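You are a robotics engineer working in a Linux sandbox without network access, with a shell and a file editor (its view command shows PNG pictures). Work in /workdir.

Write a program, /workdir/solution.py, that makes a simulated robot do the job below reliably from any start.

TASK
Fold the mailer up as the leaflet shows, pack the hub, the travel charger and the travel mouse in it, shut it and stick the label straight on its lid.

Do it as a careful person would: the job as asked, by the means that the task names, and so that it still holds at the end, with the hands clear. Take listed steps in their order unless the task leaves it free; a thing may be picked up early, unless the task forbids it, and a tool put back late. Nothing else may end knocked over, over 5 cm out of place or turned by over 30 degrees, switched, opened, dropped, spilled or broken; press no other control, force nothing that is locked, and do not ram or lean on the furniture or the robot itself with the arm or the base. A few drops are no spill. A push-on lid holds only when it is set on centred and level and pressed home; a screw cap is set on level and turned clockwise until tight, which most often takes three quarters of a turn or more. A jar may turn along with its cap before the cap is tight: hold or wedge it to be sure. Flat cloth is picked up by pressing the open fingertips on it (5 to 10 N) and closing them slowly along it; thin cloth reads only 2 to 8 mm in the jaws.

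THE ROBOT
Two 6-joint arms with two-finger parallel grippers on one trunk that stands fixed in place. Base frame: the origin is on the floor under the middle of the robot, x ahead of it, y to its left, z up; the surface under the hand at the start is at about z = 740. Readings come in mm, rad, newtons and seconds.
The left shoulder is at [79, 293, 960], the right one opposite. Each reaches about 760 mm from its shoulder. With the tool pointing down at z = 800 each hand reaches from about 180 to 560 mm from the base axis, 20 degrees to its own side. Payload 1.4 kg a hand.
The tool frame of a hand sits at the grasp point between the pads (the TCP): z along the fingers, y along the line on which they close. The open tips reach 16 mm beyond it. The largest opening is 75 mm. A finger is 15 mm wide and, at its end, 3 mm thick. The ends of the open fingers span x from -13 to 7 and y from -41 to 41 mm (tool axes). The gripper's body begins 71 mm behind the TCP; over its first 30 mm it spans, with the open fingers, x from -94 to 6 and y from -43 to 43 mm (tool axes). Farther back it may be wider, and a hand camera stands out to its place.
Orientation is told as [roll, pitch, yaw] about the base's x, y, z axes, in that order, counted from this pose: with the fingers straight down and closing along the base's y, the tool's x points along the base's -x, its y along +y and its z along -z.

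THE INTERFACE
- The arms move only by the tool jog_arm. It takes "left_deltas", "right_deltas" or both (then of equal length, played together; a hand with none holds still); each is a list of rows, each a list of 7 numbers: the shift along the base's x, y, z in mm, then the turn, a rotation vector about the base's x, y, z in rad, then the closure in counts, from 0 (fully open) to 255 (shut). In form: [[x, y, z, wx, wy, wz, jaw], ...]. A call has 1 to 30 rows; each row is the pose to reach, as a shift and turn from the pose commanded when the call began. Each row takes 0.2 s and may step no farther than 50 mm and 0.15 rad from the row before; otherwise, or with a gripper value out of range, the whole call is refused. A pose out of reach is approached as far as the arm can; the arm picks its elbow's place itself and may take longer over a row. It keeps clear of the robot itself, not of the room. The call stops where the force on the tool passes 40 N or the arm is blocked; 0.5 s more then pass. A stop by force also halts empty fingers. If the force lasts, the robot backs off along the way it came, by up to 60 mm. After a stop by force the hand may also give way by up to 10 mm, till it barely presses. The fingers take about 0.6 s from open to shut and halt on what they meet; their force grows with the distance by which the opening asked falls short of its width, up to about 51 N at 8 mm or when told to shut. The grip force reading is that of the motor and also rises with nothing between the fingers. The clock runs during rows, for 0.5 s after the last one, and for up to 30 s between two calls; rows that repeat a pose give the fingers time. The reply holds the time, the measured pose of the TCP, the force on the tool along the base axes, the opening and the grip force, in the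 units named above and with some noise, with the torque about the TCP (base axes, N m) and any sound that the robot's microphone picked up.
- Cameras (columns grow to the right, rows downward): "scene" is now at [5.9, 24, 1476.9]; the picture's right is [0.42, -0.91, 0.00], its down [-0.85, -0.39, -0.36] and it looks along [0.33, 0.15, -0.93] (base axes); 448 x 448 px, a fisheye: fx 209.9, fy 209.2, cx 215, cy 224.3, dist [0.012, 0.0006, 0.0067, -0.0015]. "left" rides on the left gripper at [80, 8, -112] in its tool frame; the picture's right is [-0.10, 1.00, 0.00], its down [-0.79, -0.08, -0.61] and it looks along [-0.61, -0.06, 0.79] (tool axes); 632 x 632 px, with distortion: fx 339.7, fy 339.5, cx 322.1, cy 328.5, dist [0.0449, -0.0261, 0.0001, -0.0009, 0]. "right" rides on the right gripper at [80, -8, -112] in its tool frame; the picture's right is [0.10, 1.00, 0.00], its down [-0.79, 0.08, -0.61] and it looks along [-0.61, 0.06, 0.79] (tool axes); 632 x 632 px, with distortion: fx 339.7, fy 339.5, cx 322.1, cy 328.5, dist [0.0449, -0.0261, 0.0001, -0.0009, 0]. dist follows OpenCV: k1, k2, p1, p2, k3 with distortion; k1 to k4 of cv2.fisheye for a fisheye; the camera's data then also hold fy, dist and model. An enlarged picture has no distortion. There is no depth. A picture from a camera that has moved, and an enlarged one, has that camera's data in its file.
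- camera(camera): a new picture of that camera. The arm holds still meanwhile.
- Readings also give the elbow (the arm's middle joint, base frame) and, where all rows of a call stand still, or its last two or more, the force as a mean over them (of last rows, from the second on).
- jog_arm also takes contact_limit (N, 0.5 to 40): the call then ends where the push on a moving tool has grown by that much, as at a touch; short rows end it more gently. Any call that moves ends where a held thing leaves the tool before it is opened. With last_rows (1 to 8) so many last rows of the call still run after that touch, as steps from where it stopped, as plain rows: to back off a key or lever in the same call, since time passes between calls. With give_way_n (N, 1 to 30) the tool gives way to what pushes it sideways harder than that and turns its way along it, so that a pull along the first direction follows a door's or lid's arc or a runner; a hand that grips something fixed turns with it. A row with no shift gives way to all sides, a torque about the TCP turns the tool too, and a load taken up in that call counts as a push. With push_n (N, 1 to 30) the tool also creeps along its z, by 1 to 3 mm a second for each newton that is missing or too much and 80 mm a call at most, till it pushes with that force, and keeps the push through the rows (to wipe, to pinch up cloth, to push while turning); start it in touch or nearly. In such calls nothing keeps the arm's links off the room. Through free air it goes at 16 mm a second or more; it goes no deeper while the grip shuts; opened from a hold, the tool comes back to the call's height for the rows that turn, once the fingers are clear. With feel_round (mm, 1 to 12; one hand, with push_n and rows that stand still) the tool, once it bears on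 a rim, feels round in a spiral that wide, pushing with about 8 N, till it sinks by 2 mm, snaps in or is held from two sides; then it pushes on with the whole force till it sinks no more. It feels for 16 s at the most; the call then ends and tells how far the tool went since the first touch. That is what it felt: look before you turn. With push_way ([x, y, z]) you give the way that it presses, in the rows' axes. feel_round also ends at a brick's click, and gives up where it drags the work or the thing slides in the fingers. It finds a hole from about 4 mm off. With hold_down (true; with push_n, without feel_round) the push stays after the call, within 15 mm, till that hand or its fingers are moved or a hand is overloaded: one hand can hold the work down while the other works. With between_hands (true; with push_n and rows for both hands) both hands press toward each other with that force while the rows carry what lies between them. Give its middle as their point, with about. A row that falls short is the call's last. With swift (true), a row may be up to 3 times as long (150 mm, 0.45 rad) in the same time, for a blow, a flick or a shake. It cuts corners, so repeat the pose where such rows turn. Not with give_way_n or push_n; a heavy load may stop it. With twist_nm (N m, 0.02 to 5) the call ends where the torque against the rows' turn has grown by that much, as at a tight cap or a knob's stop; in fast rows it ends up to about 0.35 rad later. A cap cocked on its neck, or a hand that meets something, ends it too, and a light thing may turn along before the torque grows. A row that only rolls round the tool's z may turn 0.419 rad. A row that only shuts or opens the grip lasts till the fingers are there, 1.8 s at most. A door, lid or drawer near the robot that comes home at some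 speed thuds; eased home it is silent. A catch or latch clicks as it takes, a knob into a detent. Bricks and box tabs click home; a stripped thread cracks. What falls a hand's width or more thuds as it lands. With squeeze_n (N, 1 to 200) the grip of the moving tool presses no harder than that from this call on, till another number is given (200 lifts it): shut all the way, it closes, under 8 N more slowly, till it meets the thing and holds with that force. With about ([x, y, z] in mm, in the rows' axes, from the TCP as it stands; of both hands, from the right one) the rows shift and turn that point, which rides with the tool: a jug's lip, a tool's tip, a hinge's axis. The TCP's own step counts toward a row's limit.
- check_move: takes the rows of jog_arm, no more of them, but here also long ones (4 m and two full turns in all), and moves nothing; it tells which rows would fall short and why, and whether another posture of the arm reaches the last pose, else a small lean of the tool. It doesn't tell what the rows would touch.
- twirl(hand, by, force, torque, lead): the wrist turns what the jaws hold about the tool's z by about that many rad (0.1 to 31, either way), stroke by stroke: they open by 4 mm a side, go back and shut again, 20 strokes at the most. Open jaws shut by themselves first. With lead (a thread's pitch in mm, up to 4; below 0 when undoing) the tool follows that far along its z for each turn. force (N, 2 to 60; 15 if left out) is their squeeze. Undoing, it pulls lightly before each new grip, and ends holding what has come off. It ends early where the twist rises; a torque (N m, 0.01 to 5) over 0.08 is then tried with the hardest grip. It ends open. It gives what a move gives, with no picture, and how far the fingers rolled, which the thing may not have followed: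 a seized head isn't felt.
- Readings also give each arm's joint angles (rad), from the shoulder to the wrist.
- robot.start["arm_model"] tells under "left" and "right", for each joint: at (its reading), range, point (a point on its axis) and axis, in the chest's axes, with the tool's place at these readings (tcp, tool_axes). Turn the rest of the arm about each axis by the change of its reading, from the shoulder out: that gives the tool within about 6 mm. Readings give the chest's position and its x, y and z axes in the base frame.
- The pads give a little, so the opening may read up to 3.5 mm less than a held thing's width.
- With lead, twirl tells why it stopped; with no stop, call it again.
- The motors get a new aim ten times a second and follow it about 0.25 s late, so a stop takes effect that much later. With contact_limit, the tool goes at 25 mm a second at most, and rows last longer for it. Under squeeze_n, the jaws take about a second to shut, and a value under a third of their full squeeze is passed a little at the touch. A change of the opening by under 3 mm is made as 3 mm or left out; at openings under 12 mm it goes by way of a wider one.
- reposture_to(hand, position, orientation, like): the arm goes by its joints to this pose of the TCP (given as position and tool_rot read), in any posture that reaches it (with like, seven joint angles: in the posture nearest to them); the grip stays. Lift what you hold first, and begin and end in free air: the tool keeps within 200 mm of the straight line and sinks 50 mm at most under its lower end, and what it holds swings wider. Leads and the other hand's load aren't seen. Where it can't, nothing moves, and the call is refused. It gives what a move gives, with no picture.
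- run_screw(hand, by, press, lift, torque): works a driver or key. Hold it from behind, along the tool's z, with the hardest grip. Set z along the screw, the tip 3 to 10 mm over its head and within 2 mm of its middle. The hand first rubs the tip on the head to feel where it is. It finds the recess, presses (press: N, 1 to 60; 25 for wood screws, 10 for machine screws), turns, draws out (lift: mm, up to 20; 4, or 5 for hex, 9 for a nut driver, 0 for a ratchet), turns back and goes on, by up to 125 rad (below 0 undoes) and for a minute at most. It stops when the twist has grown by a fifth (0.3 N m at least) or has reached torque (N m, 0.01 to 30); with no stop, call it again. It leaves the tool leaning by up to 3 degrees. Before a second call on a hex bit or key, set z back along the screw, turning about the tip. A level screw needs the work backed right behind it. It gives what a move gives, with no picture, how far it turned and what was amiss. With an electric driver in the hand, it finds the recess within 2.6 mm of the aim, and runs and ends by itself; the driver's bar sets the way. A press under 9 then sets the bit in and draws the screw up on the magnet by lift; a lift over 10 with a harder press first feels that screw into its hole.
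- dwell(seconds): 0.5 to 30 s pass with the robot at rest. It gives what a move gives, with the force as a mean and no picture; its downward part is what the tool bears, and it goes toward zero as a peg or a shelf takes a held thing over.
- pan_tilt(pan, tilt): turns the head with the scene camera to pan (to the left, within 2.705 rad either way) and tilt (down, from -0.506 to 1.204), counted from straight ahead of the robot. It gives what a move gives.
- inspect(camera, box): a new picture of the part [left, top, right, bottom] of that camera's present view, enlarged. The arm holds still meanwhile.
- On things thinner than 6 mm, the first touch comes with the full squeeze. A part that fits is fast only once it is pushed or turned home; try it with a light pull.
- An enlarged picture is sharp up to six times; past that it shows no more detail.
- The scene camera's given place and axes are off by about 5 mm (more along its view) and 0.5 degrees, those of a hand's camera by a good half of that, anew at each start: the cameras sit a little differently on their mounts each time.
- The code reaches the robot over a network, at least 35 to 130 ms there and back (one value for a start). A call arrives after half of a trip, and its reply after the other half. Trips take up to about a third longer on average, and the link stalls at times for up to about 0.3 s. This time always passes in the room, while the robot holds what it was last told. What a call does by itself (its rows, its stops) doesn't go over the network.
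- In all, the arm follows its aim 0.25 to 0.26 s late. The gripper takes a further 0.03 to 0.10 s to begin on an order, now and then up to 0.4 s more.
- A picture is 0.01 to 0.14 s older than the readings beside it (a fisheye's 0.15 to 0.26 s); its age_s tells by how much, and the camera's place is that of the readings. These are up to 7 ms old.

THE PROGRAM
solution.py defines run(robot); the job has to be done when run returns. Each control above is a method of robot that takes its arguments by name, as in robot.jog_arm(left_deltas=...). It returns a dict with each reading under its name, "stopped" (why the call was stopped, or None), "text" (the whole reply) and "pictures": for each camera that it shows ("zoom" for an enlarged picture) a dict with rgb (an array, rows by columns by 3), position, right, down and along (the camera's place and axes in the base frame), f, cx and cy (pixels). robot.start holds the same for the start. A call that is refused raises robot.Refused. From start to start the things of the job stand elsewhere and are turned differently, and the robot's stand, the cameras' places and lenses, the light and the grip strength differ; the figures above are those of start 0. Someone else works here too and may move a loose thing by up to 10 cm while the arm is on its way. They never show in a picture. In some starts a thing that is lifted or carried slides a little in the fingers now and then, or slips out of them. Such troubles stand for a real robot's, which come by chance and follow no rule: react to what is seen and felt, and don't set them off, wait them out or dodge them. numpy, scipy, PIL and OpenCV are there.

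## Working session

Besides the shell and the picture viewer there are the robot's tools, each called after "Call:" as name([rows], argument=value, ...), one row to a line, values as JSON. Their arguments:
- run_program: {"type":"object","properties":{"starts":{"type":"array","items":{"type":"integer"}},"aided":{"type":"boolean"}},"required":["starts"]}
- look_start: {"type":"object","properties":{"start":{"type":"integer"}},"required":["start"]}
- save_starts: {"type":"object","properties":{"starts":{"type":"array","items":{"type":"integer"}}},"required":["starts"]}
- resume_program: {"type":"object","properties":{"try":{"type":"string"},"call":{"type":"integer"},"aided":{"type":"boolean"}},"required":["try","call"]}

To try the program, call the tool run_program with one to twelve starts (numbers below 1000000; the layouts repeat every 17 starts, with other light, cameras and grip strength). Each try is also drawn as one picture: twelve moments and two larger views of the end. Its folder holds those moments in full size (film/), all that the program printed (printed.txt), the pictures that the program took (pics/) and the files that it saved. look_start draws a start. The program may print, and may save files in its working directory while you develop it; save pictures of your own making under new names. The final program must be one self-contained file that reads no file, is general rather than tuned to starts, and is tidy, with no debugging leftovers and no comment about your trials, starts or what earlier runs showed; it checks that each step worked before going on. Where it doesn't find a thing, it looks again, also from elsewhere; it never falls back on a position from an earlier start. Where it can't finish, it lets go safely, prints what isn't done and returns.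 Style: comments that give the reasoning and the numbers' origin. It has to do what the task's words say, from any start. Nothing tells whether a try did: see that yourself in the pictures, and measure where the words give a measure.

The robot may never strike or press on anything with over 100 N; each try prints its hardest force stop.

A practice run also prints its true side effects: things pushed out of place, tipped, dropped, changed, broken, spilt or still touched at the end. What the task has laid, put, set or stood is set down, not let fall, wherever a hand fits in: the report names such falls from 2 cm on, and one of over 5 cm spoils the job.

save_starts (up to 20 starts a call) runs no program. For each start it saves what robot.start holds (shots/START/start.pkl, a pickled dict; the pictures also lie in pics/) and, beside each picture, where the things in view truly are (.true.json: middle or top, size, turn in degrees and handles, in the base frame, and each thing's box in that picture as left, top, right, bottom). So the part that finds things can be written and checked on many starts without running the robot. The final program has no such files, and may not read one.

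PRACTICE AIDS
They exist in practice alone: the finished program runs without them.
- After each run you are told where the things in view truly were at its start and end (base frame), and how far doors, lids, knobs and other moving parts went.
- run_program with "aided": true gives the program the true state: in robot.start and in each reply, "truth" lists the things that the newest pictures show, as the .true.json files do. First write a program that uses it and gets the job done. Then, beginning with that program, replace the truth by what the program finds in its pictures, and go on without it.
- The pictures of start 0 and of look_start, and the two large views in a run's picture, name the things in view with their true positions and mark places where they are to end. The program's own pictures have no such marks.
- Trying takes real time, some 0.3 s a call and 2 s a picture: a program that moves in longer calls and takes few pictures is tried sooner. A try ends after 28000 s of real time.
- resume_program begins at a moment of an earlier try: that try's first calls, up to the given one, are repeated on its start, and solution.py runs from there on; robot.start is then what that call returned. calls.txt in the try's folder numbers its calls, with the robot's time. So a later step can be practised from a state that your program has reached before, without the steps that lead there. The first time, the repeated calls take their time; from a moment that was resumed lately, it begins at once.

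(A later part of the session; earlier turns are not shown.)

Call:
run_program(starts=[155,172,138,144,128,124], aided=true)

```text
start 155: the program ran to its end; ended at 621 s after 456 calls; force stops 1, the hardest at 40 N; side effects: none; picture: runs/129_start155/film.png
truly, at the start (base frame, mm): mailer middle [435.0, 22.0, 741.0], turned 164.0 degrees; hub middle [351.0, 223.0, 748.0], turned -82.0 degrees; mailer inside top [434.0, 18.0, 743.0], turned 164.0 degrees; travel charger middle [322.0, -296.0, 751.0], turned -152.0 degrees; travel mouse middle [535.0, 248.0, 752.0], turned -135.0 degrees; label middle [488.0, -443.0, 815.0], turned -71.0 degrees; mailer right front ear middle [337.0, 136.0, 741.0], turned to -0.0 degrees (shut 90.0, open 0.0); mailer tuck flap middle [367.0, -217.0, 741.0], turned to -0.0 degrees (shut 90.0, open 0.0); mailer right outer wall middle [308.0, 57.0, 741.0], turned to -0.0 degrees (shut 90.0, open 0.0); mailer right wall top middle [277.0, 66.0, 741.0], turned to 0.0 degrees (shut 90.0, open 0.0); mailer right inner wall middle [247.0, 74.0, 741.0], turned to 0.0 degrees (shut 90.0, open 0.0); mailer lid middle [389.0, -141.0, 741.0], turned to -0.0 degrees (shut 90.0, open 0.0); mailer right lid wing middle [280.0, -111.0, 741.0], turned to 0.0 degrees (shut 90.0, open 0.0); mailer right back ear middle [292.0, -25.0, 741.0], turned to 0.0 degrees (shut 90.0, open 0.0); mailer front wall middle [458.0, 103.0, 741.0], turned to 0.0 degrees (shut 90.0, open 0.0); mailer left lid wing middle [497.0, -172.0, 741.0], turned to 0.0 degrees (shut 90.0, open 0.0)
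truly, at the end (base frame, mm): mailer middle [239.0, -14.0, 742.0], turned -90.0 degrees; hub middle [426.0, 353.0, 748.0], turned -31.0 degrees; mailer inside top [243.0, -14.0, 743.0], turned -90.0 degrees; travel charger middle [340.0, -388.0, 751.0], turned -68.0 degrees; travel mouse middle [551.0, 258.0, 752.0], turned -97.0 degrees; label middle [488.0, -443.0, 815.0], turned -71.0 degrees; orange clip caddy middle [290.0, 350.0, 759.0], turned -84.0 degrees; mailer right inner wall middle [239.0, -209.0, 742.0], turned to 0.2 degrees (shut 90.0, open 0.0); label feeder middle [524.0, -431.0, 777.0], turned -71.0 degrees; mailer left inner wall middle [239.0, 181.0, 742.0], turned to 0.2 degrees (shut 90.0, open 0.0); mailer right wall top middle [239.0, -178.0, 742.0], turned to -0.2 degrees (shut 90.0, open 0.0); mailer left wall top middle [239.0, 150.0, 742.0], turned to -0.2 degrees (shut 90.0, open 0.0); mailer right outer wall middle [239.0, -146.0, 742.0], turned to 0.0 degrees (shut 90.0, open 0.0); mailer right back ear middle [322.0, -139.0, 748.0], turned to 0.0 degrees (shut 90.0, open 0.0); mailer right front ear middle [156.0, -139.0, 742.0], turned to 0.0 degrees (shut 90.0, open 0.0); mailer left outer wall middle [239.0, 118.0, 742.0], turned to 0.0 degrees (shut 90.0, open 0.0)
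truly, parts that move: mailer right front ear turns from 90 (shut) to 0 (open) degrees: -0 at the start, -0 to 0.1 on the way, 0 at the end; mailer tuck flap turns from 90 (shut) to 0 (open) degrees: -0 at the start, -0 to 0.2 on the way, 0.2 at the end; mailer right outer wall turns from 90 (shut) to 0 (open) degrees: -0 at the start, -0 to -0 on the way, 0 at the end; mailer right wall top turns from 90 (shut) to 0 (open) degrees: 0 at the start, -0.2 to 0 on the way, -0.2 at the end; mailer right inner wall turns from 90 (shut) to 0 (open) degrees: 0 at the start, 0 to 0.2 on the way, 0.2 at the end; mailer lid turns from 90 (shut) to 0 (open) degrees: -0 at the start, -0.5 to 11.2 on the way, 0.6 at the end; mailer right lid wing turns from 90 (shut) to 0 (open) degrees: 0 at the start, 0 to 0 on the way, 0 at the end; mailer right back ear turns from 90 (shut) to 0 (open) degrees: 0 at the start, 0 to 0 on the way, 0 at the end

start 172: the program ran to its end; ended at 642 s after 476 calls; force stops 0; side effects: none; picture: runs/129_start172/film.png
truly, at the start (base frame, mm): mailer middle [435.0, 22.0, 741.0], turned 164.0 degrees; hub middle [351.0, 223.0, 748.0], turned -82.0 degrees; mailer inside top [434.0, 18.0, 743.0], turned 164.0 degrees; travel charger middle [322.0, -295.0, 751.0], turned -152.0 degrees; travel mouse middle [535.0, 249.0, 752.0], turned -135.0 degrees; label middle [488.0, -443.0, 815.0], turned -71.0 degrees; orange clip caddy middle [290.0, 350.0, 759.0], turned -84.0 degrees; mailer right lid wing middle [280.0, -111.0, 741.0], turned to 0.0 degrees (shut 90.0, open 0.0); mailer lid middle [389.0, -141.0, 741.0], turned to -0.0 degrees (shut 90.0, open 0.0); mailer tuck flap middle [367.0, -217.0, 741.0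], turned to -0.0 degrees (shut 90.0, open 0.0); mailer right back ear middle [292.0, -25.0, 741.0], turned to 0.0 degrees (shut 90.0, open 0.0); mailer back wall middle [412.0, -60.0, 741.0], turned to -0.0 degrees (shut 90.0, open 0.0); mailer left lid wing middle [497.0, -172.0, 741.0], turned to 0.0 degrees (shut 90.0, open 0.0); mailer right outer wall middle [308.0, 57.0, 741.0], turned to -0.0 degrees (shut 90.0, open 0.0); mailer right wall top middle [277.0, 66.0, 741.0], turned to 0.0 degrees (shut 90.0, open 0.0); mailer right inner wall middle [247.0, 74.0, 741.0], turned to 0.0 degrees (shut 90.0, open 0.0)
truly, at the end (base frame, mm): mailer middle [238.0, -12.0, 742.0], turned -91.0 degrees; hub middle [445.0, 351.0, 748.0], turned 49.0 degrees; mailer inside top [242.0, -12.0, 743.0], turned -91.0 degrees; travel charger middle [347.0, -394.0, 751.0], turned -68.0 degrees; travel mouse middle [536.0, 298.0, 752.0], turned -131.0 degrees; label middle [488.0, -443.0, 815.0], turned -71.0 degrees; orange clip caddy middle [290.0, 350.0, 759.0], turned -84.0 degrees; mailer right inner wall middle [234.0, -207.0, 742.0], turned to 0.2 degrees (shut 90.0, open 0.0); label feeder middle [524.0, -430.0, 777.0], turned -71.0 degrees; mailer right wall top middle [235.0, -176.0, 742.0], turned to -0.1 degrees (shut 90.0, open 0.0); mailer left inner wall middle [242.0, 183.0, 742.0], turned to 0.2 degrees (shut 90.0, open 0.0); mailer right outer wall middle [236.0, -144.0, 742.0], turned to 0.0 degrees (shut 90.0, open 0.0); mailer left wall top middle [241.0, 152.0, 742.0], turned to -0.2 degrees (shut 90.0, open 0.0); mailer right back ear middle [319.0, -139.0, 747.0], turned to 0.0 degrees (shut 90.0, open 0.0); mailer right front ear middle [152.0, -135.0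, 742.0], turned to 0.0 degrees (shut 90.0, open 0.0); mailer left outer wall middle [241.0, 120.0, 742.0], turned to 0.0 degrees (shut 90.0, open 0.0)
truly, parts that move: mailer right lid wing turns from 90 (shut) to 0 (open) degrees: 0 at the start, 0 to 0 on the way, 0 at the end; mailer lid turns from 90 (shut) to 0 (open) degrees: -0 at the start, -1.9 to 10.9 on the way, 0.3 at the end; mailer tuck flap turns from 90 (shut) to 0 (open) degrees: -0 at the start, -0 to 0.2 on the way, 0.2 at the end; mailer right back ear turns from 90 (shut) to 0 (open) degrees: 0 at the start, 0 to 0 on the way, 0 at the end; mailer back wall turns from 90 (shut) to 0 (open) degrees: -0 at the start, -3.1 to 35.7 on the way, 14.3 at the end; mailer left lid wing turns from 90 (shut) to 0 (open) degrees: 0 at the start, 0 to 0 on the way, 0 at the end; mailer right outer wall turns from 90 (shut) to 0 (open) degrees: -0 at the start, -0.1 to -0 on the way, 0 at the end; mailer right wall top turns from 90 (shut) to 0 (open) degrees: 0 at the start, -0.2 to 0 on the way, -0.1 at the end

start 138: the program ran to its end; ended at 618 s after 465 calls; force stops 0; side effects: none; picture: runs/129_start138/film.png
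truly, at the start (base frame, mm): mailer middle [435.0, 22.0, 741.0], turned 164.0 degrees; hub middle [351.0, 223.0, 748.0], turned -82.0 degrees; mailer inside top [434.0, 18.0, 743.0], turned 164.0 degrees; travel charger middle [322.0, -296.0, 751.0], turned -152.0 degrees; travel mouse middle [535.0, 248.0, 752.0], turned -135.0 degrees; label middle [488.0, -443.0, 815.0], turned -71.0 degrees; mailer tuck flap middle [367.0, -217.0, 741.0], turned to -0.0 degrees (shut 90.0, open 0.0); mailer lid middle [389.0, -141.0, 741.0], turned to -0.0 degrees (shut 90.0, open 0.0); orange clip caddy middle [290.0, 350.0, 759.0], turned -84.0 degrees; mailer left lid wing middle [497.0, -172.0, 741.0], turned to 0.0 degrees (shut 90.0, open 0.0); mailer right lid wing middle [280.0, -111.0, 741.0], turned to 0.0 degrees (shut 90.0, open 0.0); mailer back wall middle [412.0, -60.0, 741.0], turned to -0.0 degrees (shut 90.0, open 0.0); mailer left back ear middle [532.0, -93.0, 741.0], turned to 0.0 degrees (shut 90.0, open 0.0); mailer right back ear middle [292.0, -25.0, 741.0], turned to 0.0 degrees (shut 90.0, open 0.0); label feeder middle [524.0, -431.0, 777.0], turned -71.0 degrees; mailer left outer wall middle [562.0, -14.0, 741.0], turned to -0.0 degrees (shut 90.0, open 0.0)
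truly, at the end (base frame, mm): mailer middle [248.0, -8.0, 742.0], turned -91.0 degrees; hub middle [441.0, 357.0, 748.0], turned 49.0 degrees; mailer inside top [252.0, -8.0, 743.0], turned -91.0 degrees; travel charger middle [295.0, -385.0, 751.0], turned -151.0 degrees; travel mouse middle [535.0, 305.0, 752.0], turned -132.0 degrees; label middle [488.0, -443.0, 815.0], turned -71.0 degrees; orange clip caddy middle [290.0, 350.0, 759.0], turned -84.0 degrees; mailer right inner wall middle [246.0, -203.0, 742.0], turned to 0.2 degrees (shut 90.0, open 0.0); label feeder middle [524.0, -431.0, 777.0], turned -71.0 degrees; mailer left inner wall middle [251.0, 187.0, 742.0], turned to 0.2 degrees (shut 90.0, open 0.0); mailer right wall top middle [246.0, -172.0, 742.0], turned to -0.2 degrees (shut 90.0, open 0.0); mailer left wall top middle [250.0, 156.0, 742.0], turned to -0.2 degrees (shut 90.0, open 0.0); mailer right outer wall middle [247.0, -140.0, 742.0], turned to 0.0 degrees (shut 90.0, open 0.0); mailer right back ear middle [330.0, -134.0, 748.0], turned to 0.0 degrees (shut 90.0, open 0.0); mailer right front ear middle [163.0, -132.0, 742.0], turned to 0.1 degrees (shut 90.0, open 0.0); mailer left outer wall middle [250.0, 124.0, 742.0], turned to 0.0 degrees (shut 90.0, open 0.0)
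truly, parts that move: mailer tuck flap turns from 90 (shut) to 0 (open) degrees: -0 at the start, -0 to -0 on the way, 0 at the end; mailer lid turns from 90 (shut) to 0 (open) degrees: -0 at the start, -0.3 to 10.9 on the way, 0.4 at the end; mailer left lid wing turns from 90 (shut) to 0 (open) degrees: 0 at the start, -0.3 to 0.1 on the way, -0.3 at the end; mailer right lid wing turns from 90 (shut) to 0 (open) degrees: 0 at the start, 0 to 0.1 on the way, 0 at the end; mailer back wall turns from 90 (shut) to 0 (open) degrees: -0 at the start, -1 to 38.6 on the way, 15.9 at the end; mailer left back ear turns from 90 (shut) to 0 (open) degrees: 0 at the start, 0 to 0.1 on the way, 0.1 at the end; mailer right back ear turns from 90 (shut) to 0 (open) degrees: 0 at the start, 0 to 0 on the way, 0 at the end; mailer left outer wall turns from 90 (shut) to 0 (open) degrees: -0 at the start, -0 to -0 on the way, 0 at the end

start 144: the program ran to its end; ended at 529 s after 421 calls; force stops 1, the hardest at 64 N; side effects: none; picture: runs/129_start144/film.png
truly, at the start (base frame, mm): mailer middle [412.0, -159.0, 741.0], turned 19.0 degrees; hub middle [399.0, 338.0, 748.0], turned -67.0 degrees; mailer inside top [410.0, -156.0, 743.0], turned 19.0 degrees; travel charger middle [299.0, -445.0, 751.0], turned -27.0 degrees; travel mouse middle [463.0, 470.0, 752.0], turned 97.0 degrees; label middle [388.0, -397.0, 815.0], turned -81.0 degrees; mailer left outer wall middle [287.0, -203.0, 741.0], turned to -0.0 degrees (shut 90.0, open 0.0); mailer left front ear middle [321.0, -279.0, 741.0], turned to -0.0 degrees (shut 90.0, open 0.0); mailer left wall top middle [257.0, -213.0, 741.0], turned to 0.0 degrees (shut 90.0, open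 0.0); mailer left back ear middle [266.0, -121.0, 741.0], turned to 0.0 degrees (shut 90.0, open 0.0); mailer front wall middle [439.0, -239.0, 741.0], turned to 0.0 degrees (shut 90.0, open 0.0); mailer tuck flap middle [330.0, 75.0, 741.0], turned to -0.0 degrees (shut 90.0, open 0.0); mailer left inner wall middle [227.0, -223.0, 741.0], turned to 0.0 degrees (shut 90.0, open 0.0); mailer back wall middle [384.0, -79.0, 741.0], turned to -0.0 degrees (shut 90.0, open 0.0); mailer left lid wing middle [249.0, -36.0, 741.0], turned to 0.0 degrees (shut 90.0, open 0.0); mailer lid middle [356.0, 0.0, 741.0], turned to -0.0 degrees (shut 90.0, open 0.0)
truly, at the end (base frame, mm): mailer middle [258.0, 5.0, 742.0], turned -91.0 degrees; hub middle [425.0, 359.0, 748.0], turned -31.0 degrees; mailer inside top [262.0, 5.0, 743.0], turned -91.0 degrees; travel charger middle [299.0, -445.0, 751.0], turned -27.0 degrees; travel mouse middle [463.0, 470.0, 752.0], turned 97.0 degrees; label middle [388.0, -397.0, 815.0], turned -81.0 degrees; orange clip caddy middle [290.0, 350.0, 759.0], turned -84.0 degrees; label feeder middle [425.0, -391.0, 777.0], turned -81.0 degrees; mailer left inner wall middle [262.0, 200.0, 742.0], turned to 0.1 degrees (shut 90.0, open 0.0); mailer right inner wall middle [253.0, -190.0, 742.0], turned to 0.2 degrees (shut 90.0, open 0.0); mailer left wall top middle [261.0, 168.0, 742.0], turned to -0.1 degrees (shut 90.0, open 0.0); mailer right wall top middle [254.0, -159.0, 742.0], turned to -0.2 degrees (shut 90.0, open 0.0); mailer left outer wall middle [261.0, 137.0, 742.0], turned to 0.0 degrees (shut 90.0, open 0.0); mailer right outer wall middle [255.0, -127.0, 742.0], turned to 0.0 degrees (shut 90.0, open 0.0); mailer left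 front ear middle [177.0, 131.0, 742.0], turned to 0.0 degrees (shut 90.0, open 0.0); mailer left back ear middle [344.0, 128.0, 748.0], turned to 0.0 degrees (shut 90.0, open 0.0)
truly, parts that move: mailer left outer wall turns from 90 (shut) to 0 (open) degrees: -0 at the start, -0 to -0 on the way, 0 at the end; mailer left front ear turns from 90 (shut) to 0 (open) degrees: -0 at the start, -0 to -0 on the way, 0 at the end; mailer left wall top turns from 90 (shut) to 0 (open) degrees: 0 at the start, -0.2 to 0 on the way, -0.1 at the end; mailer left back ear turns from 90 (shut) to 0 (open) degrees: 0 at the start, 0 to 0 on the way, 0 at the end; mailer front wall turns from 90 (shut) to 0 (open) degrees: 0 at the start, -0.5 to 0 on the way, -0.5 at the end; mailer tuck flap turns from 90 (shut) to 0 (open) degrees: -0 at the start, -0 to -0 on the way, 0 at the end; mailer left inner wall turns from 90 (shut) to 0 (open) degrees: 0 at the start, 0 to 0.3 on the way, 0.1 at the end; mailer back wall turns from 90 (shut) to 0 (open) degrees: -0 at the start, -1.4 to 37.3 on the way, 15.3 at the end

start 128: the program ran to its end; ended at 504 s after 413 calls; force stops 0; side effects: none; picture: runs/129_start128/film.png
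truly, at the start (base frame, mm): mailer middle [388.0, -196.0, 741.0], turned -109.0 degrees; mailer inside top [392.0, -197.0, 743.0], turned -109.0 degrees; travel charger middle [336.0, -501.0, 751.0], turned -22.0 degrees; travel mouse middle [318.0, 129.0, 752.0], turned 85.0 degrees; label middle [508.0, -458.0, 815.0], turned -121.0 degrees; mailer left front ear middle [350.0, -50.0, 741.0], turned to -0.0 degrees (shut 90.0, open 0.0); mailer right front ear middle [268.0, -286.0, 741.0], turned to -0.0 degrees (shut 90.0, open 0.0); mailer right outer wall middle [344.0, -320.0, 741.0], turned to -0.0 degrees (shut 90.0, open 0.0); mailer front wall middle [308.0, -168.0, 741.0], turned to 0.0 degrees (shut 90.0, open 0.0); mailer right wall top middle [334.0, -350.0, 741.0], turned to 0.0 degrees (shut 90.0, open 0.0); mailer right inner wall middle [324.0, -380.0, 741.0], turned to 0.0 degrees (shut 90.0, open 0.0); mailer left outer wall middle [431.0, -71.0, 741.0], turned to -0.0 degrees (shut 90.0, open 0.0); mailer left wall top middle [442.0, -41.0, 741.0], turned to 0.0 degrees (shut 90.0, open 0.0); mailer left inner wall middle [452.0, -11.0, 741.0], turned to 0.0 degrees (shut 90.0, open 0.0); mailer right back ear middle [426.0, -341.0, 741.0], turned to 0.0 degrees (shut 90.0, open 0.0); mailer back wall middle [468.0, -224.0, 741.0], turned to -0.0 degrees (shut 90.0, open 0.0)
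truly, at the end (base frame, mm): mailer middle [245.0, -7.0, 742.0], turned -90.0 degrees; hub middle [471.0, 413.0, 748.0], turned -112.0 degrees; mailer inside top [249.0, -7.0, 743.0], turned -90.0 degrees; travel charger middle [336.0, -501.0, 751.0], turned -22.0 degrees; travel mouse middle [530.0, 305.0, 752.0], turned 51.0 degrees; label middle [508.0, -458.0, 815.0], turned -121.0 degrees; orange clip caddy middle [290.0, 300.0, 759.0], turned -84.0 degrees; mailer right inner wall middle [243.0, -202.0, 742.0], turned to 0.1 degrees (shut 90.0, open 0.0); mailer left inner wall middle [247.0, 188.0, 742.0], turned to 0.1 degrees (shut 90.0, open 0.0); mailer right wall top middle [244.0, -171.0, 742.0], turned to -0.1 degrees (shut 90.0, open 0.0); label feeder middle [540.0, -478.0, 777.0], turned -121.0 degrees; mailer left wall top middle [246.0, 157.0, 742.0], turned to -0.1 degrees (shut 90.0, open 0.0); mailer right outer wall middle [244.0, -139.0, 742.0], turned to 0.0 degrees (shut 90.0, open 0.0); mailer right back ear middle [327.0, -132.0, 747.0], turned to 0.0 degrees (shut 90.0, open 0.0); mailer right front ear middle [160.0, -131.0, 742.0], turned to 0.0 degrees (shut 90.0, open 0.0); mailer left outer wall middle [246.0, 125.0, 742.0], turned to 0.0 degrees (shut 90.0, open 0.0)
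truly, parts that move: mailer left front ear turns from 90 (shut) to 0 (open) degrees: -0 at the start, -0 to -0 on the way, 0 at the end; mailer right front ear turns from 90 (shut) to 0 (open) degrees: -0 at the start, -0 to -0 on the way, 0 at the end; mailer right outer wall turns from 90 (shut) to 0 (open) degrees: -0 at the start, -0 to -0 on the way, 0 at the end; mailer front wall turns from 90 (shut) to 0 (open) degrees: 0 at the start, -1.1 to 0 on the way, -1.1 at the end; mailer right wall top turns from 90 (shut) to 0 (open) degrees: 0 at the start, -0.2 to 0.2 on the way, -0.1 at the end; mailer right inner wall turns from 90 (shut) to 0 (open) degrees: 0 at the start, 0 to 0.2 on the way, 0.1 at the end; mailer left outer wall turns from 90 (shut) to 0 (open) degrees: -0 at the start, -0.1 to -0 on the way, 0 at the end; mailer left wall top turns from 90 (shut) to 0 (open) degrees: 0 at the start, -0.2 to 0 on the way, -0.1 at the end

start 124: the program ran to its end; ended at 638 s after 527 calls; force stops 0; side effects: none; picture: runs/129_start124/film.png
truly, at the start (base frame, mm): mailer middle [480.0, 81.0, 741.0], turned 146.0 degrees; hub middle [422.0, 401.0, 748.0], turned 172.0 degrees; mailer inside top [477.0, 77.0, 743.0], turned 146.0 degrees; travel charger middle [316.0, -321.0, 751.0], turned -165.0 degrees; travel mouse middle [503.0, 289.0, 752.0], turned 77.0 degrees; label middle [515.0, -237.0, 815.0], turned -97.0 degrees; mailer tuck flap middle [342.0, -126.0, 741.0], turned to -0.0 degrees (shut 90.0, open 0.0); mailer right inner wall middle [317.0, 189.0, 741.0], turned to 0.0 degrees (shut 90.0, open 0.0); mailer right wall top middle [343.0, 172.0, 741.0], turned to 0.0 degrees (shut 90.0, open 0.0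); mailer lid middle [386.0, -60.0, 741.0], turned to -0.0 degrees (shut 90.0, open 0.0); mailer right outer wall middle [370.0, 154.0, 741.0], turned to -0.0 degrees (shut 90.0, open 0.0); mailer right front ear middle [422.0, 220.0, 741.0], turned to -0.0 degrees (shut 90.0, open 0.0); mailer right lid wing middle [292.0, 2.0, 741.0], turned to 0.0 degrees (shut 90.0, open 0.0); mailer right back ear middle [329.0, 80.0, 741.0], turned to 0.0 degrees (shut 90.0, open 0.0); mailer back wall middle [432.0, 10.0, 741.0], turned to -0.0 degrees (shut 90.0, open 0.0); mailer left lid wing middle [480.0, -123.0, 741.0], turned to 0.0 degrees (shut 90.0, open 0.0)
truly, at the end (base frame, mm): mailer middle [251.0, 0.0, 742.0], turned -90.0 degrees; hub middle [413.0, 433.0, 748.0], turned -120.0 degrees; mailer inside top [255.0, 0.0, 743.0], turned -90.0 degrees; travel charger middle [316.0, -321.0, 751.0], turned -165.0 degrees; travel mouse middle [543.0, 325.0, 752.0], turned 93.0 degrees; label middle [515.0, -237.0, 815.0], turned -97.0 degrees; orange clip caddy middle [290.0, 400.0, 759.0], turned -84.0 degrees; mailer left inner wall middle [251.0, 196.0, 742.0], turned to 0.0 degrees (shut 90.0, open 0.0); mailer right inner wall middle [250.0, -195.0, 742.0], turned to 0.1 degrees (shut 90.0, open 0.0); mailer left wall top middle [251.0, 164.0, 742.0], turned to -0.0 degrees (shut 90.0, open 0.0); mailer right wall top middle [250.0, -163.0, 742.0], turned to -0.1 degrees (shut 90.0, open 0.0); mailer left outer wall middle [251.0, 132.0, 742.0], turned to 0.0 degrees (shut 90.0, open 0.0); mailer right outer wall middle [250.0, -132.0, 742.0], turned to 0.0 degrees (shut 90.0, open 0.0); mailer left back ear middle [334.0, 125.0, 748.0], turned to 0.0 degrees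 (shut 90.0, open 0.0); mailer left front ear middle [167.0, 125.0, 742.0], turned to 0.0 degrees (shut 90.0, open 0.0); mailer right front ear middle [167.0, -124.0, 742.0], turned to 0.1 degrees (shut 90.0, open 0.0)
truly, parts that move: mailer tuck flap turns from 90 (shut) to 0 (open) degrees: -0 at the start, -0 to 0.2 on the way, 0.2 at the end; mailer right inner wall turns from 90 (shut) to 0 (open) degrees: 0 at the start, 0 to 0.3 on the way, 0.1 at the end; mailer right wall top turns from 90 (shut) to 0 (open) degrees: 0 at the start, -0.3 to 0 on the way, -0.1 at the end; mailer lid turns from 90 (shut) to 0 (open) degrees: -0 at the start, -1.4 to 11 on the way, 0.5 at the end; mailer right outer wall turns from 90 (shut) to 0 (open) degrees: -0 at the start, -0 to -0 on the way, 0 at the end; mailer right front ear turns from 90 (shut) to 0 (open) degrees: -0 at the start, -0 to 0.1 on the way, 0.1 at the end; mailer right lid wing turns from 90 (shut) to 0 (open) degrees: 0 at the start, 0 to 0 on the way, 0 at the end; mailer right back ear turns from 90 (shut) to 0 (open) degrees: 0 at the start, -0.9 to 0 on the way, -0.9 at the end
```

```bash
cd /workdir && for r in runs/129_*; do echo $r; grep -E "EXP|miss|EXC" $r/log.txt | paste - - | cut -c1-150; done
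```

```text
runs/129_start124
EXP 8 3 [232.8 -10.   -1.4]	   miss [-6.3 -1.4 -0.4]
EXP 13 6 [244.9  -3.4   1.6]	   miss [ 0.6  1.7 -0.4]
EXP 8 1 [244.   -6.4   1.6]	   miss [-39.2 -18.7  13.6]
EXP 13 3 [244.9  -5.4   1.6]	   miss [-5.3 -2.3 -0.4]
EXP 8 6 [241.   -7.5   1.6]	   miss [-13.4   9.6  -3.4]
runs/129_start128
EXP 8 3 [240.3 -13.   -0.2]	   miss [-31.7  -8.8  11.7]
EXP 13 6 [249.8 -14.3   1.7]	   miss [-4.6 -0.9  1.7]
EXP 8 1 [244.9 -11.3   0.7]	   miss [-6.6  1.1 -2.3]
EXP 13 3 [242.9  -6.3  -1.3]	   miss [ 1.4 -0.9  0.7]
EXP 8 6 [240.9 -11.3   0.7]	   miss [-4.6 -0.9 -0.3]
runs/129_start138
EXP 8 3 [231.5 -10.2   1.6]	   miss [-59.4 -15.2  13.1]
EXP 13 6 [243.1 -14.3   2.1]	   miss [4.5 0.9 0.1]
EXP 8 1 [235.1 -11.3  -0.9]	   miss [-49.5   1.8  -2.9]
EXP 13 3 [229.1 -13.3   0.1]	   miss [ 3.6 -3.1  1.1]
EXP 8 6 [238.1 -13.3   1.1]	   miss [-9.5  0.8 -0.9]
runs/129_start144
EXP 8 3 [232.  -11.2   1.8]	   miss [-41.1 -15.8  19.1]
EXP 13 6 [241.4 -11.    0.1]	   miss [ 7.8  4.3 -2.9]
EXP 8 1 [233.4  -6.   -0.9]	   miss [-43.2  17.2 -15.9]
EXP 13 3 [246.3  -4.    0.1]	   miss [12.8  0.3  2.1]
EXP 8 6 [233.4  -9.   -0.9]	   miss [-40.2  17.2 -16.9]
runs/129_start155
EXP 8 3 [238.4  -8.5  -1.1]	   miss [-1.7 -6.8  4.1]
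EXP 13 6 [242.8 -14.    2.1]	   miss [ 2.3  1.2 -0.9]
EXP 8 1 [243.8  -9.    0.1]	   miss [-43.6 -15.9  15.1]
EXP 13 3 [261.8 -19.    2.1]	   miss [-4.7 -2.8  3.1]
EXP 8 6 [241.8 -11.    1.1]	   miss [-17.7  -1.8   2.1]
runs/129_start172
EXP 8 3 [230.2 -10.1   0.9]	   miss [13.   0.1 -1.5]
EXP 13 6 [228.5 -11.2  -0.5]	   miss [16.  -2.9  1.5]
EXP 8 1 [236.6 -17.1   1.5]	   miss [11.   1.   0.5]
EXP 13 3 [228.5 -14.2   0.5]	   miss [17.  -2.9  0.5]
EXP 8 6 [236.5 -11.1   1.5]	   miss [-10.1   5.9  -7.5]
```

```bash
cd /workdir; sed -n '/^EXP/,$p' runs/129_start144/log.txt | grep -v after | cut -c1-170 | head -18; grep -B2 -A1 "passed its limit" runs/129_start144/log.txt runs/129_start155/log.txt | cut -c1-150; for r in 127_start155 129_start155 129_start144; do n=$(grep -o -P "# \K\d+(?= stopped.*passed its)" runs/$r/log.txt); sed -n $((n-8)),$((n+1))p runs/$r/calls.txt | tr '\n' ';'; echo; done; grep -H "passed its limit" runs/1[01]*/log.txt | cut -c6-100
```

```text
EXP 8 3 [232.  -11.2   1.8]
      l [246.8 172.9   3. ] off [ 2.7 -0.8  0.2] F[ 0. -1.  1.] r [ 256.3 -196.2    1.5] off [-0.7 -0.  -1.3] F[ 1.  2. 17.]
      l [409.6 186.4   3.2] off [13.2  0.4  0.2] F[-4.  2.  1.] r [ 385.5 -183.9    0.9] off [-9.9  0.1 -0.6] F[-4. -1.  8.]
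   miss [-41.1 -15.8  19.1]
EXP 13 6 [241.4 -11.    0.1]
      l [260.2 173.4   0. ] off [-0.1  0.3 -2.8] F[ 1. -2. 18.] r [ 261.8 -196.4    1.6] off [ 0.6  0.5 -1.2] F[-0. -1. 11.]
      l [373.5 187.9   0.3] off [-21.6   1.9   0.3] F[-8. -1. 15.] r [ 390.  -183.5    0.6] off [-5.   0.4 -1. ] F[-6. -0. 10.]
   miss [ 7.8  4.3 -2.9]
   # 317 right hand out of reach, approached as far as the arm can: row 2 (row 2: the arm would meet the robot's body; short by 16.0 mm and 0.07 rad)
   # 318 right hand out of reach, approached as far as the arm can: row 2 (row 2: the arm would meet the robot's body; short by 13.0 mm and 0.052 rad)
EXP 8 1 [233.4  -6.   -0.9]
      l [256.1 176.4   1.7] off [ 1.1 -1.6 -1.1] F[ 0. -0.  1.] r [ 249.3 -189.9    2.3] off [ 0.3  2.2 -0.5] F[-0.  0.  1.]
      l [379.1 185.5   1.2] off [-16.4  -0.1  -0.5] F[-5.  0.  7.] r [ 398.8 -179.    -0.3] off [ 2.8  5.4 -2.5] F[-3. -0.  1.]
   miss [-43.2  17.2 -15.9]
EXP 13 3 [246.3  -4.    0.1]
      l [265.4 178.7   1. ] off [-0.3 -2.  -1.8] F[-0. -0.  2.] r [ 266.3 -187.5    1.7] off [-0.3  1.7 -1.1] F[ 1.  0. 11.]
      l [379.2 183.4   0.7] off [-15.5  -2.   -0.3] F[-6.  0. 10.] r [ 372.2 -184.8    0.6] off [-22.4  -0.1  -1.1] F[-6. -1. 11.]
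   miss [12.8  0.3  2.1]
runs/129_start144/log.txt-   # 317 right hand out of reach, approached as far as the arm can: row 2 (row 2: the arm would meet the robot's body; short
runs/129_start144/log.txt-   # 318 right hand out of reach, approached as far as the arm can: row 2 (row 2: the arm would meet the robot's body; short
runs/129_start144/log.txt:   # 318 stopped in row 3 (right hand): the force on the tool passed its limit at 64 N (the readings are from after the stop
runs/129_start144/log.txt-[324] after: box 238,-1,742 h-1 B~13
--
runs/129_start155/log.txt---- 2 opening the blank [235] t=300.1
runs/129_start155/log.txt-[251] dragged [375.2  27.  -78.2] [238.5 -10.    0. ]
runs/129_start155/log.txt:   # 261 stopped in row 2 (left hand): the force on the tool passed its limit at 40 N (the readings are from after the stop)
runs/129_start155/log.txt-[269] dragged [319.7  18.8 -41. ] [238.5 -10.    0. ]
256 327.0 s jog_arm;257 328.1 s jog_arm;258 329.9 s jog_arm;259 333.6 s jog_arm;260 335.3 s jog_arm;261 336.8 s jog_arm;262 338.4 s jog_arm;263 339.2 s jog_arm;264 340.8 s jog_arm;265 341.6 s reposture_to;
253 323.6 s check_move;254 327.7 s jog_arm;255 329.1 s jog_arm;256 330.2 s jog_arm;257 332.1 s jog_arm;258 335.7 s jog_arm;259 337.4 s jog_arm;260 338.9 s jog_arm;261 340.0 s jog_arm;262 340.9 s reposture_to;
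310 382.2 s jog_arm;311 384.1 s jog_arm;312 386.9 s jog_arm;313 388.7 s jog_arm;314 389.8 s jog_arm;315 390.8 s jog_arm;316 391.6 s jog_arm;317 392.7 s jog_arm;318 393.9 s jog_arm;319 394.8 s reposture_to;
102_start115/log.txt:   # 208 stopped in row 2 (right hand): the force on the tool passed its l
102_start115/log.txt:   # 211 stopped in row 2 (right hand): the force on the tool passed its l
105_start107/log.txt:   # 273 stopped in row 3 (left hand): the force on the tool passed its li
105_start110/log.txt:   # 250 stopped in row 2 (right hand): the force on the tool passed its l
107_start114/log.txt:   # 242 stopped in row 7 (left hand): the force on the tool passed its li
107_start122/log.txt:   # 601 stopped in row 16 (left hand): the force on the tool passed its l
107_start122/log.txt:   # 604 stopped in row 3 (left hand): the force on the tool passed its li
107_start122/log.txt:[609] trouble a move ended early (stopped in row 3 (left hand): the force 
107_start122/log.txt:   # 617 stopped in row 15 (left hand): the force on the tool passed its l
107_start122/log.txt:   # 620 stopped in row 3 (left hand): the force on the tool passed its li
107_start122/log.txt:EXC Stuck('a move ended early (stopped in row 3 (left hand): the force on 
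107_start129/log.txt:   # 159 stopped in row 11 (left hand): the force on the tool passed its l
107_start129/log.txt:   # 162 stopped in row 3 (left hand): the force on the tool passed its li
110_start134/log.txt:   # 293 stopped in row 2 (left hand): the force on the tool passed its li
```

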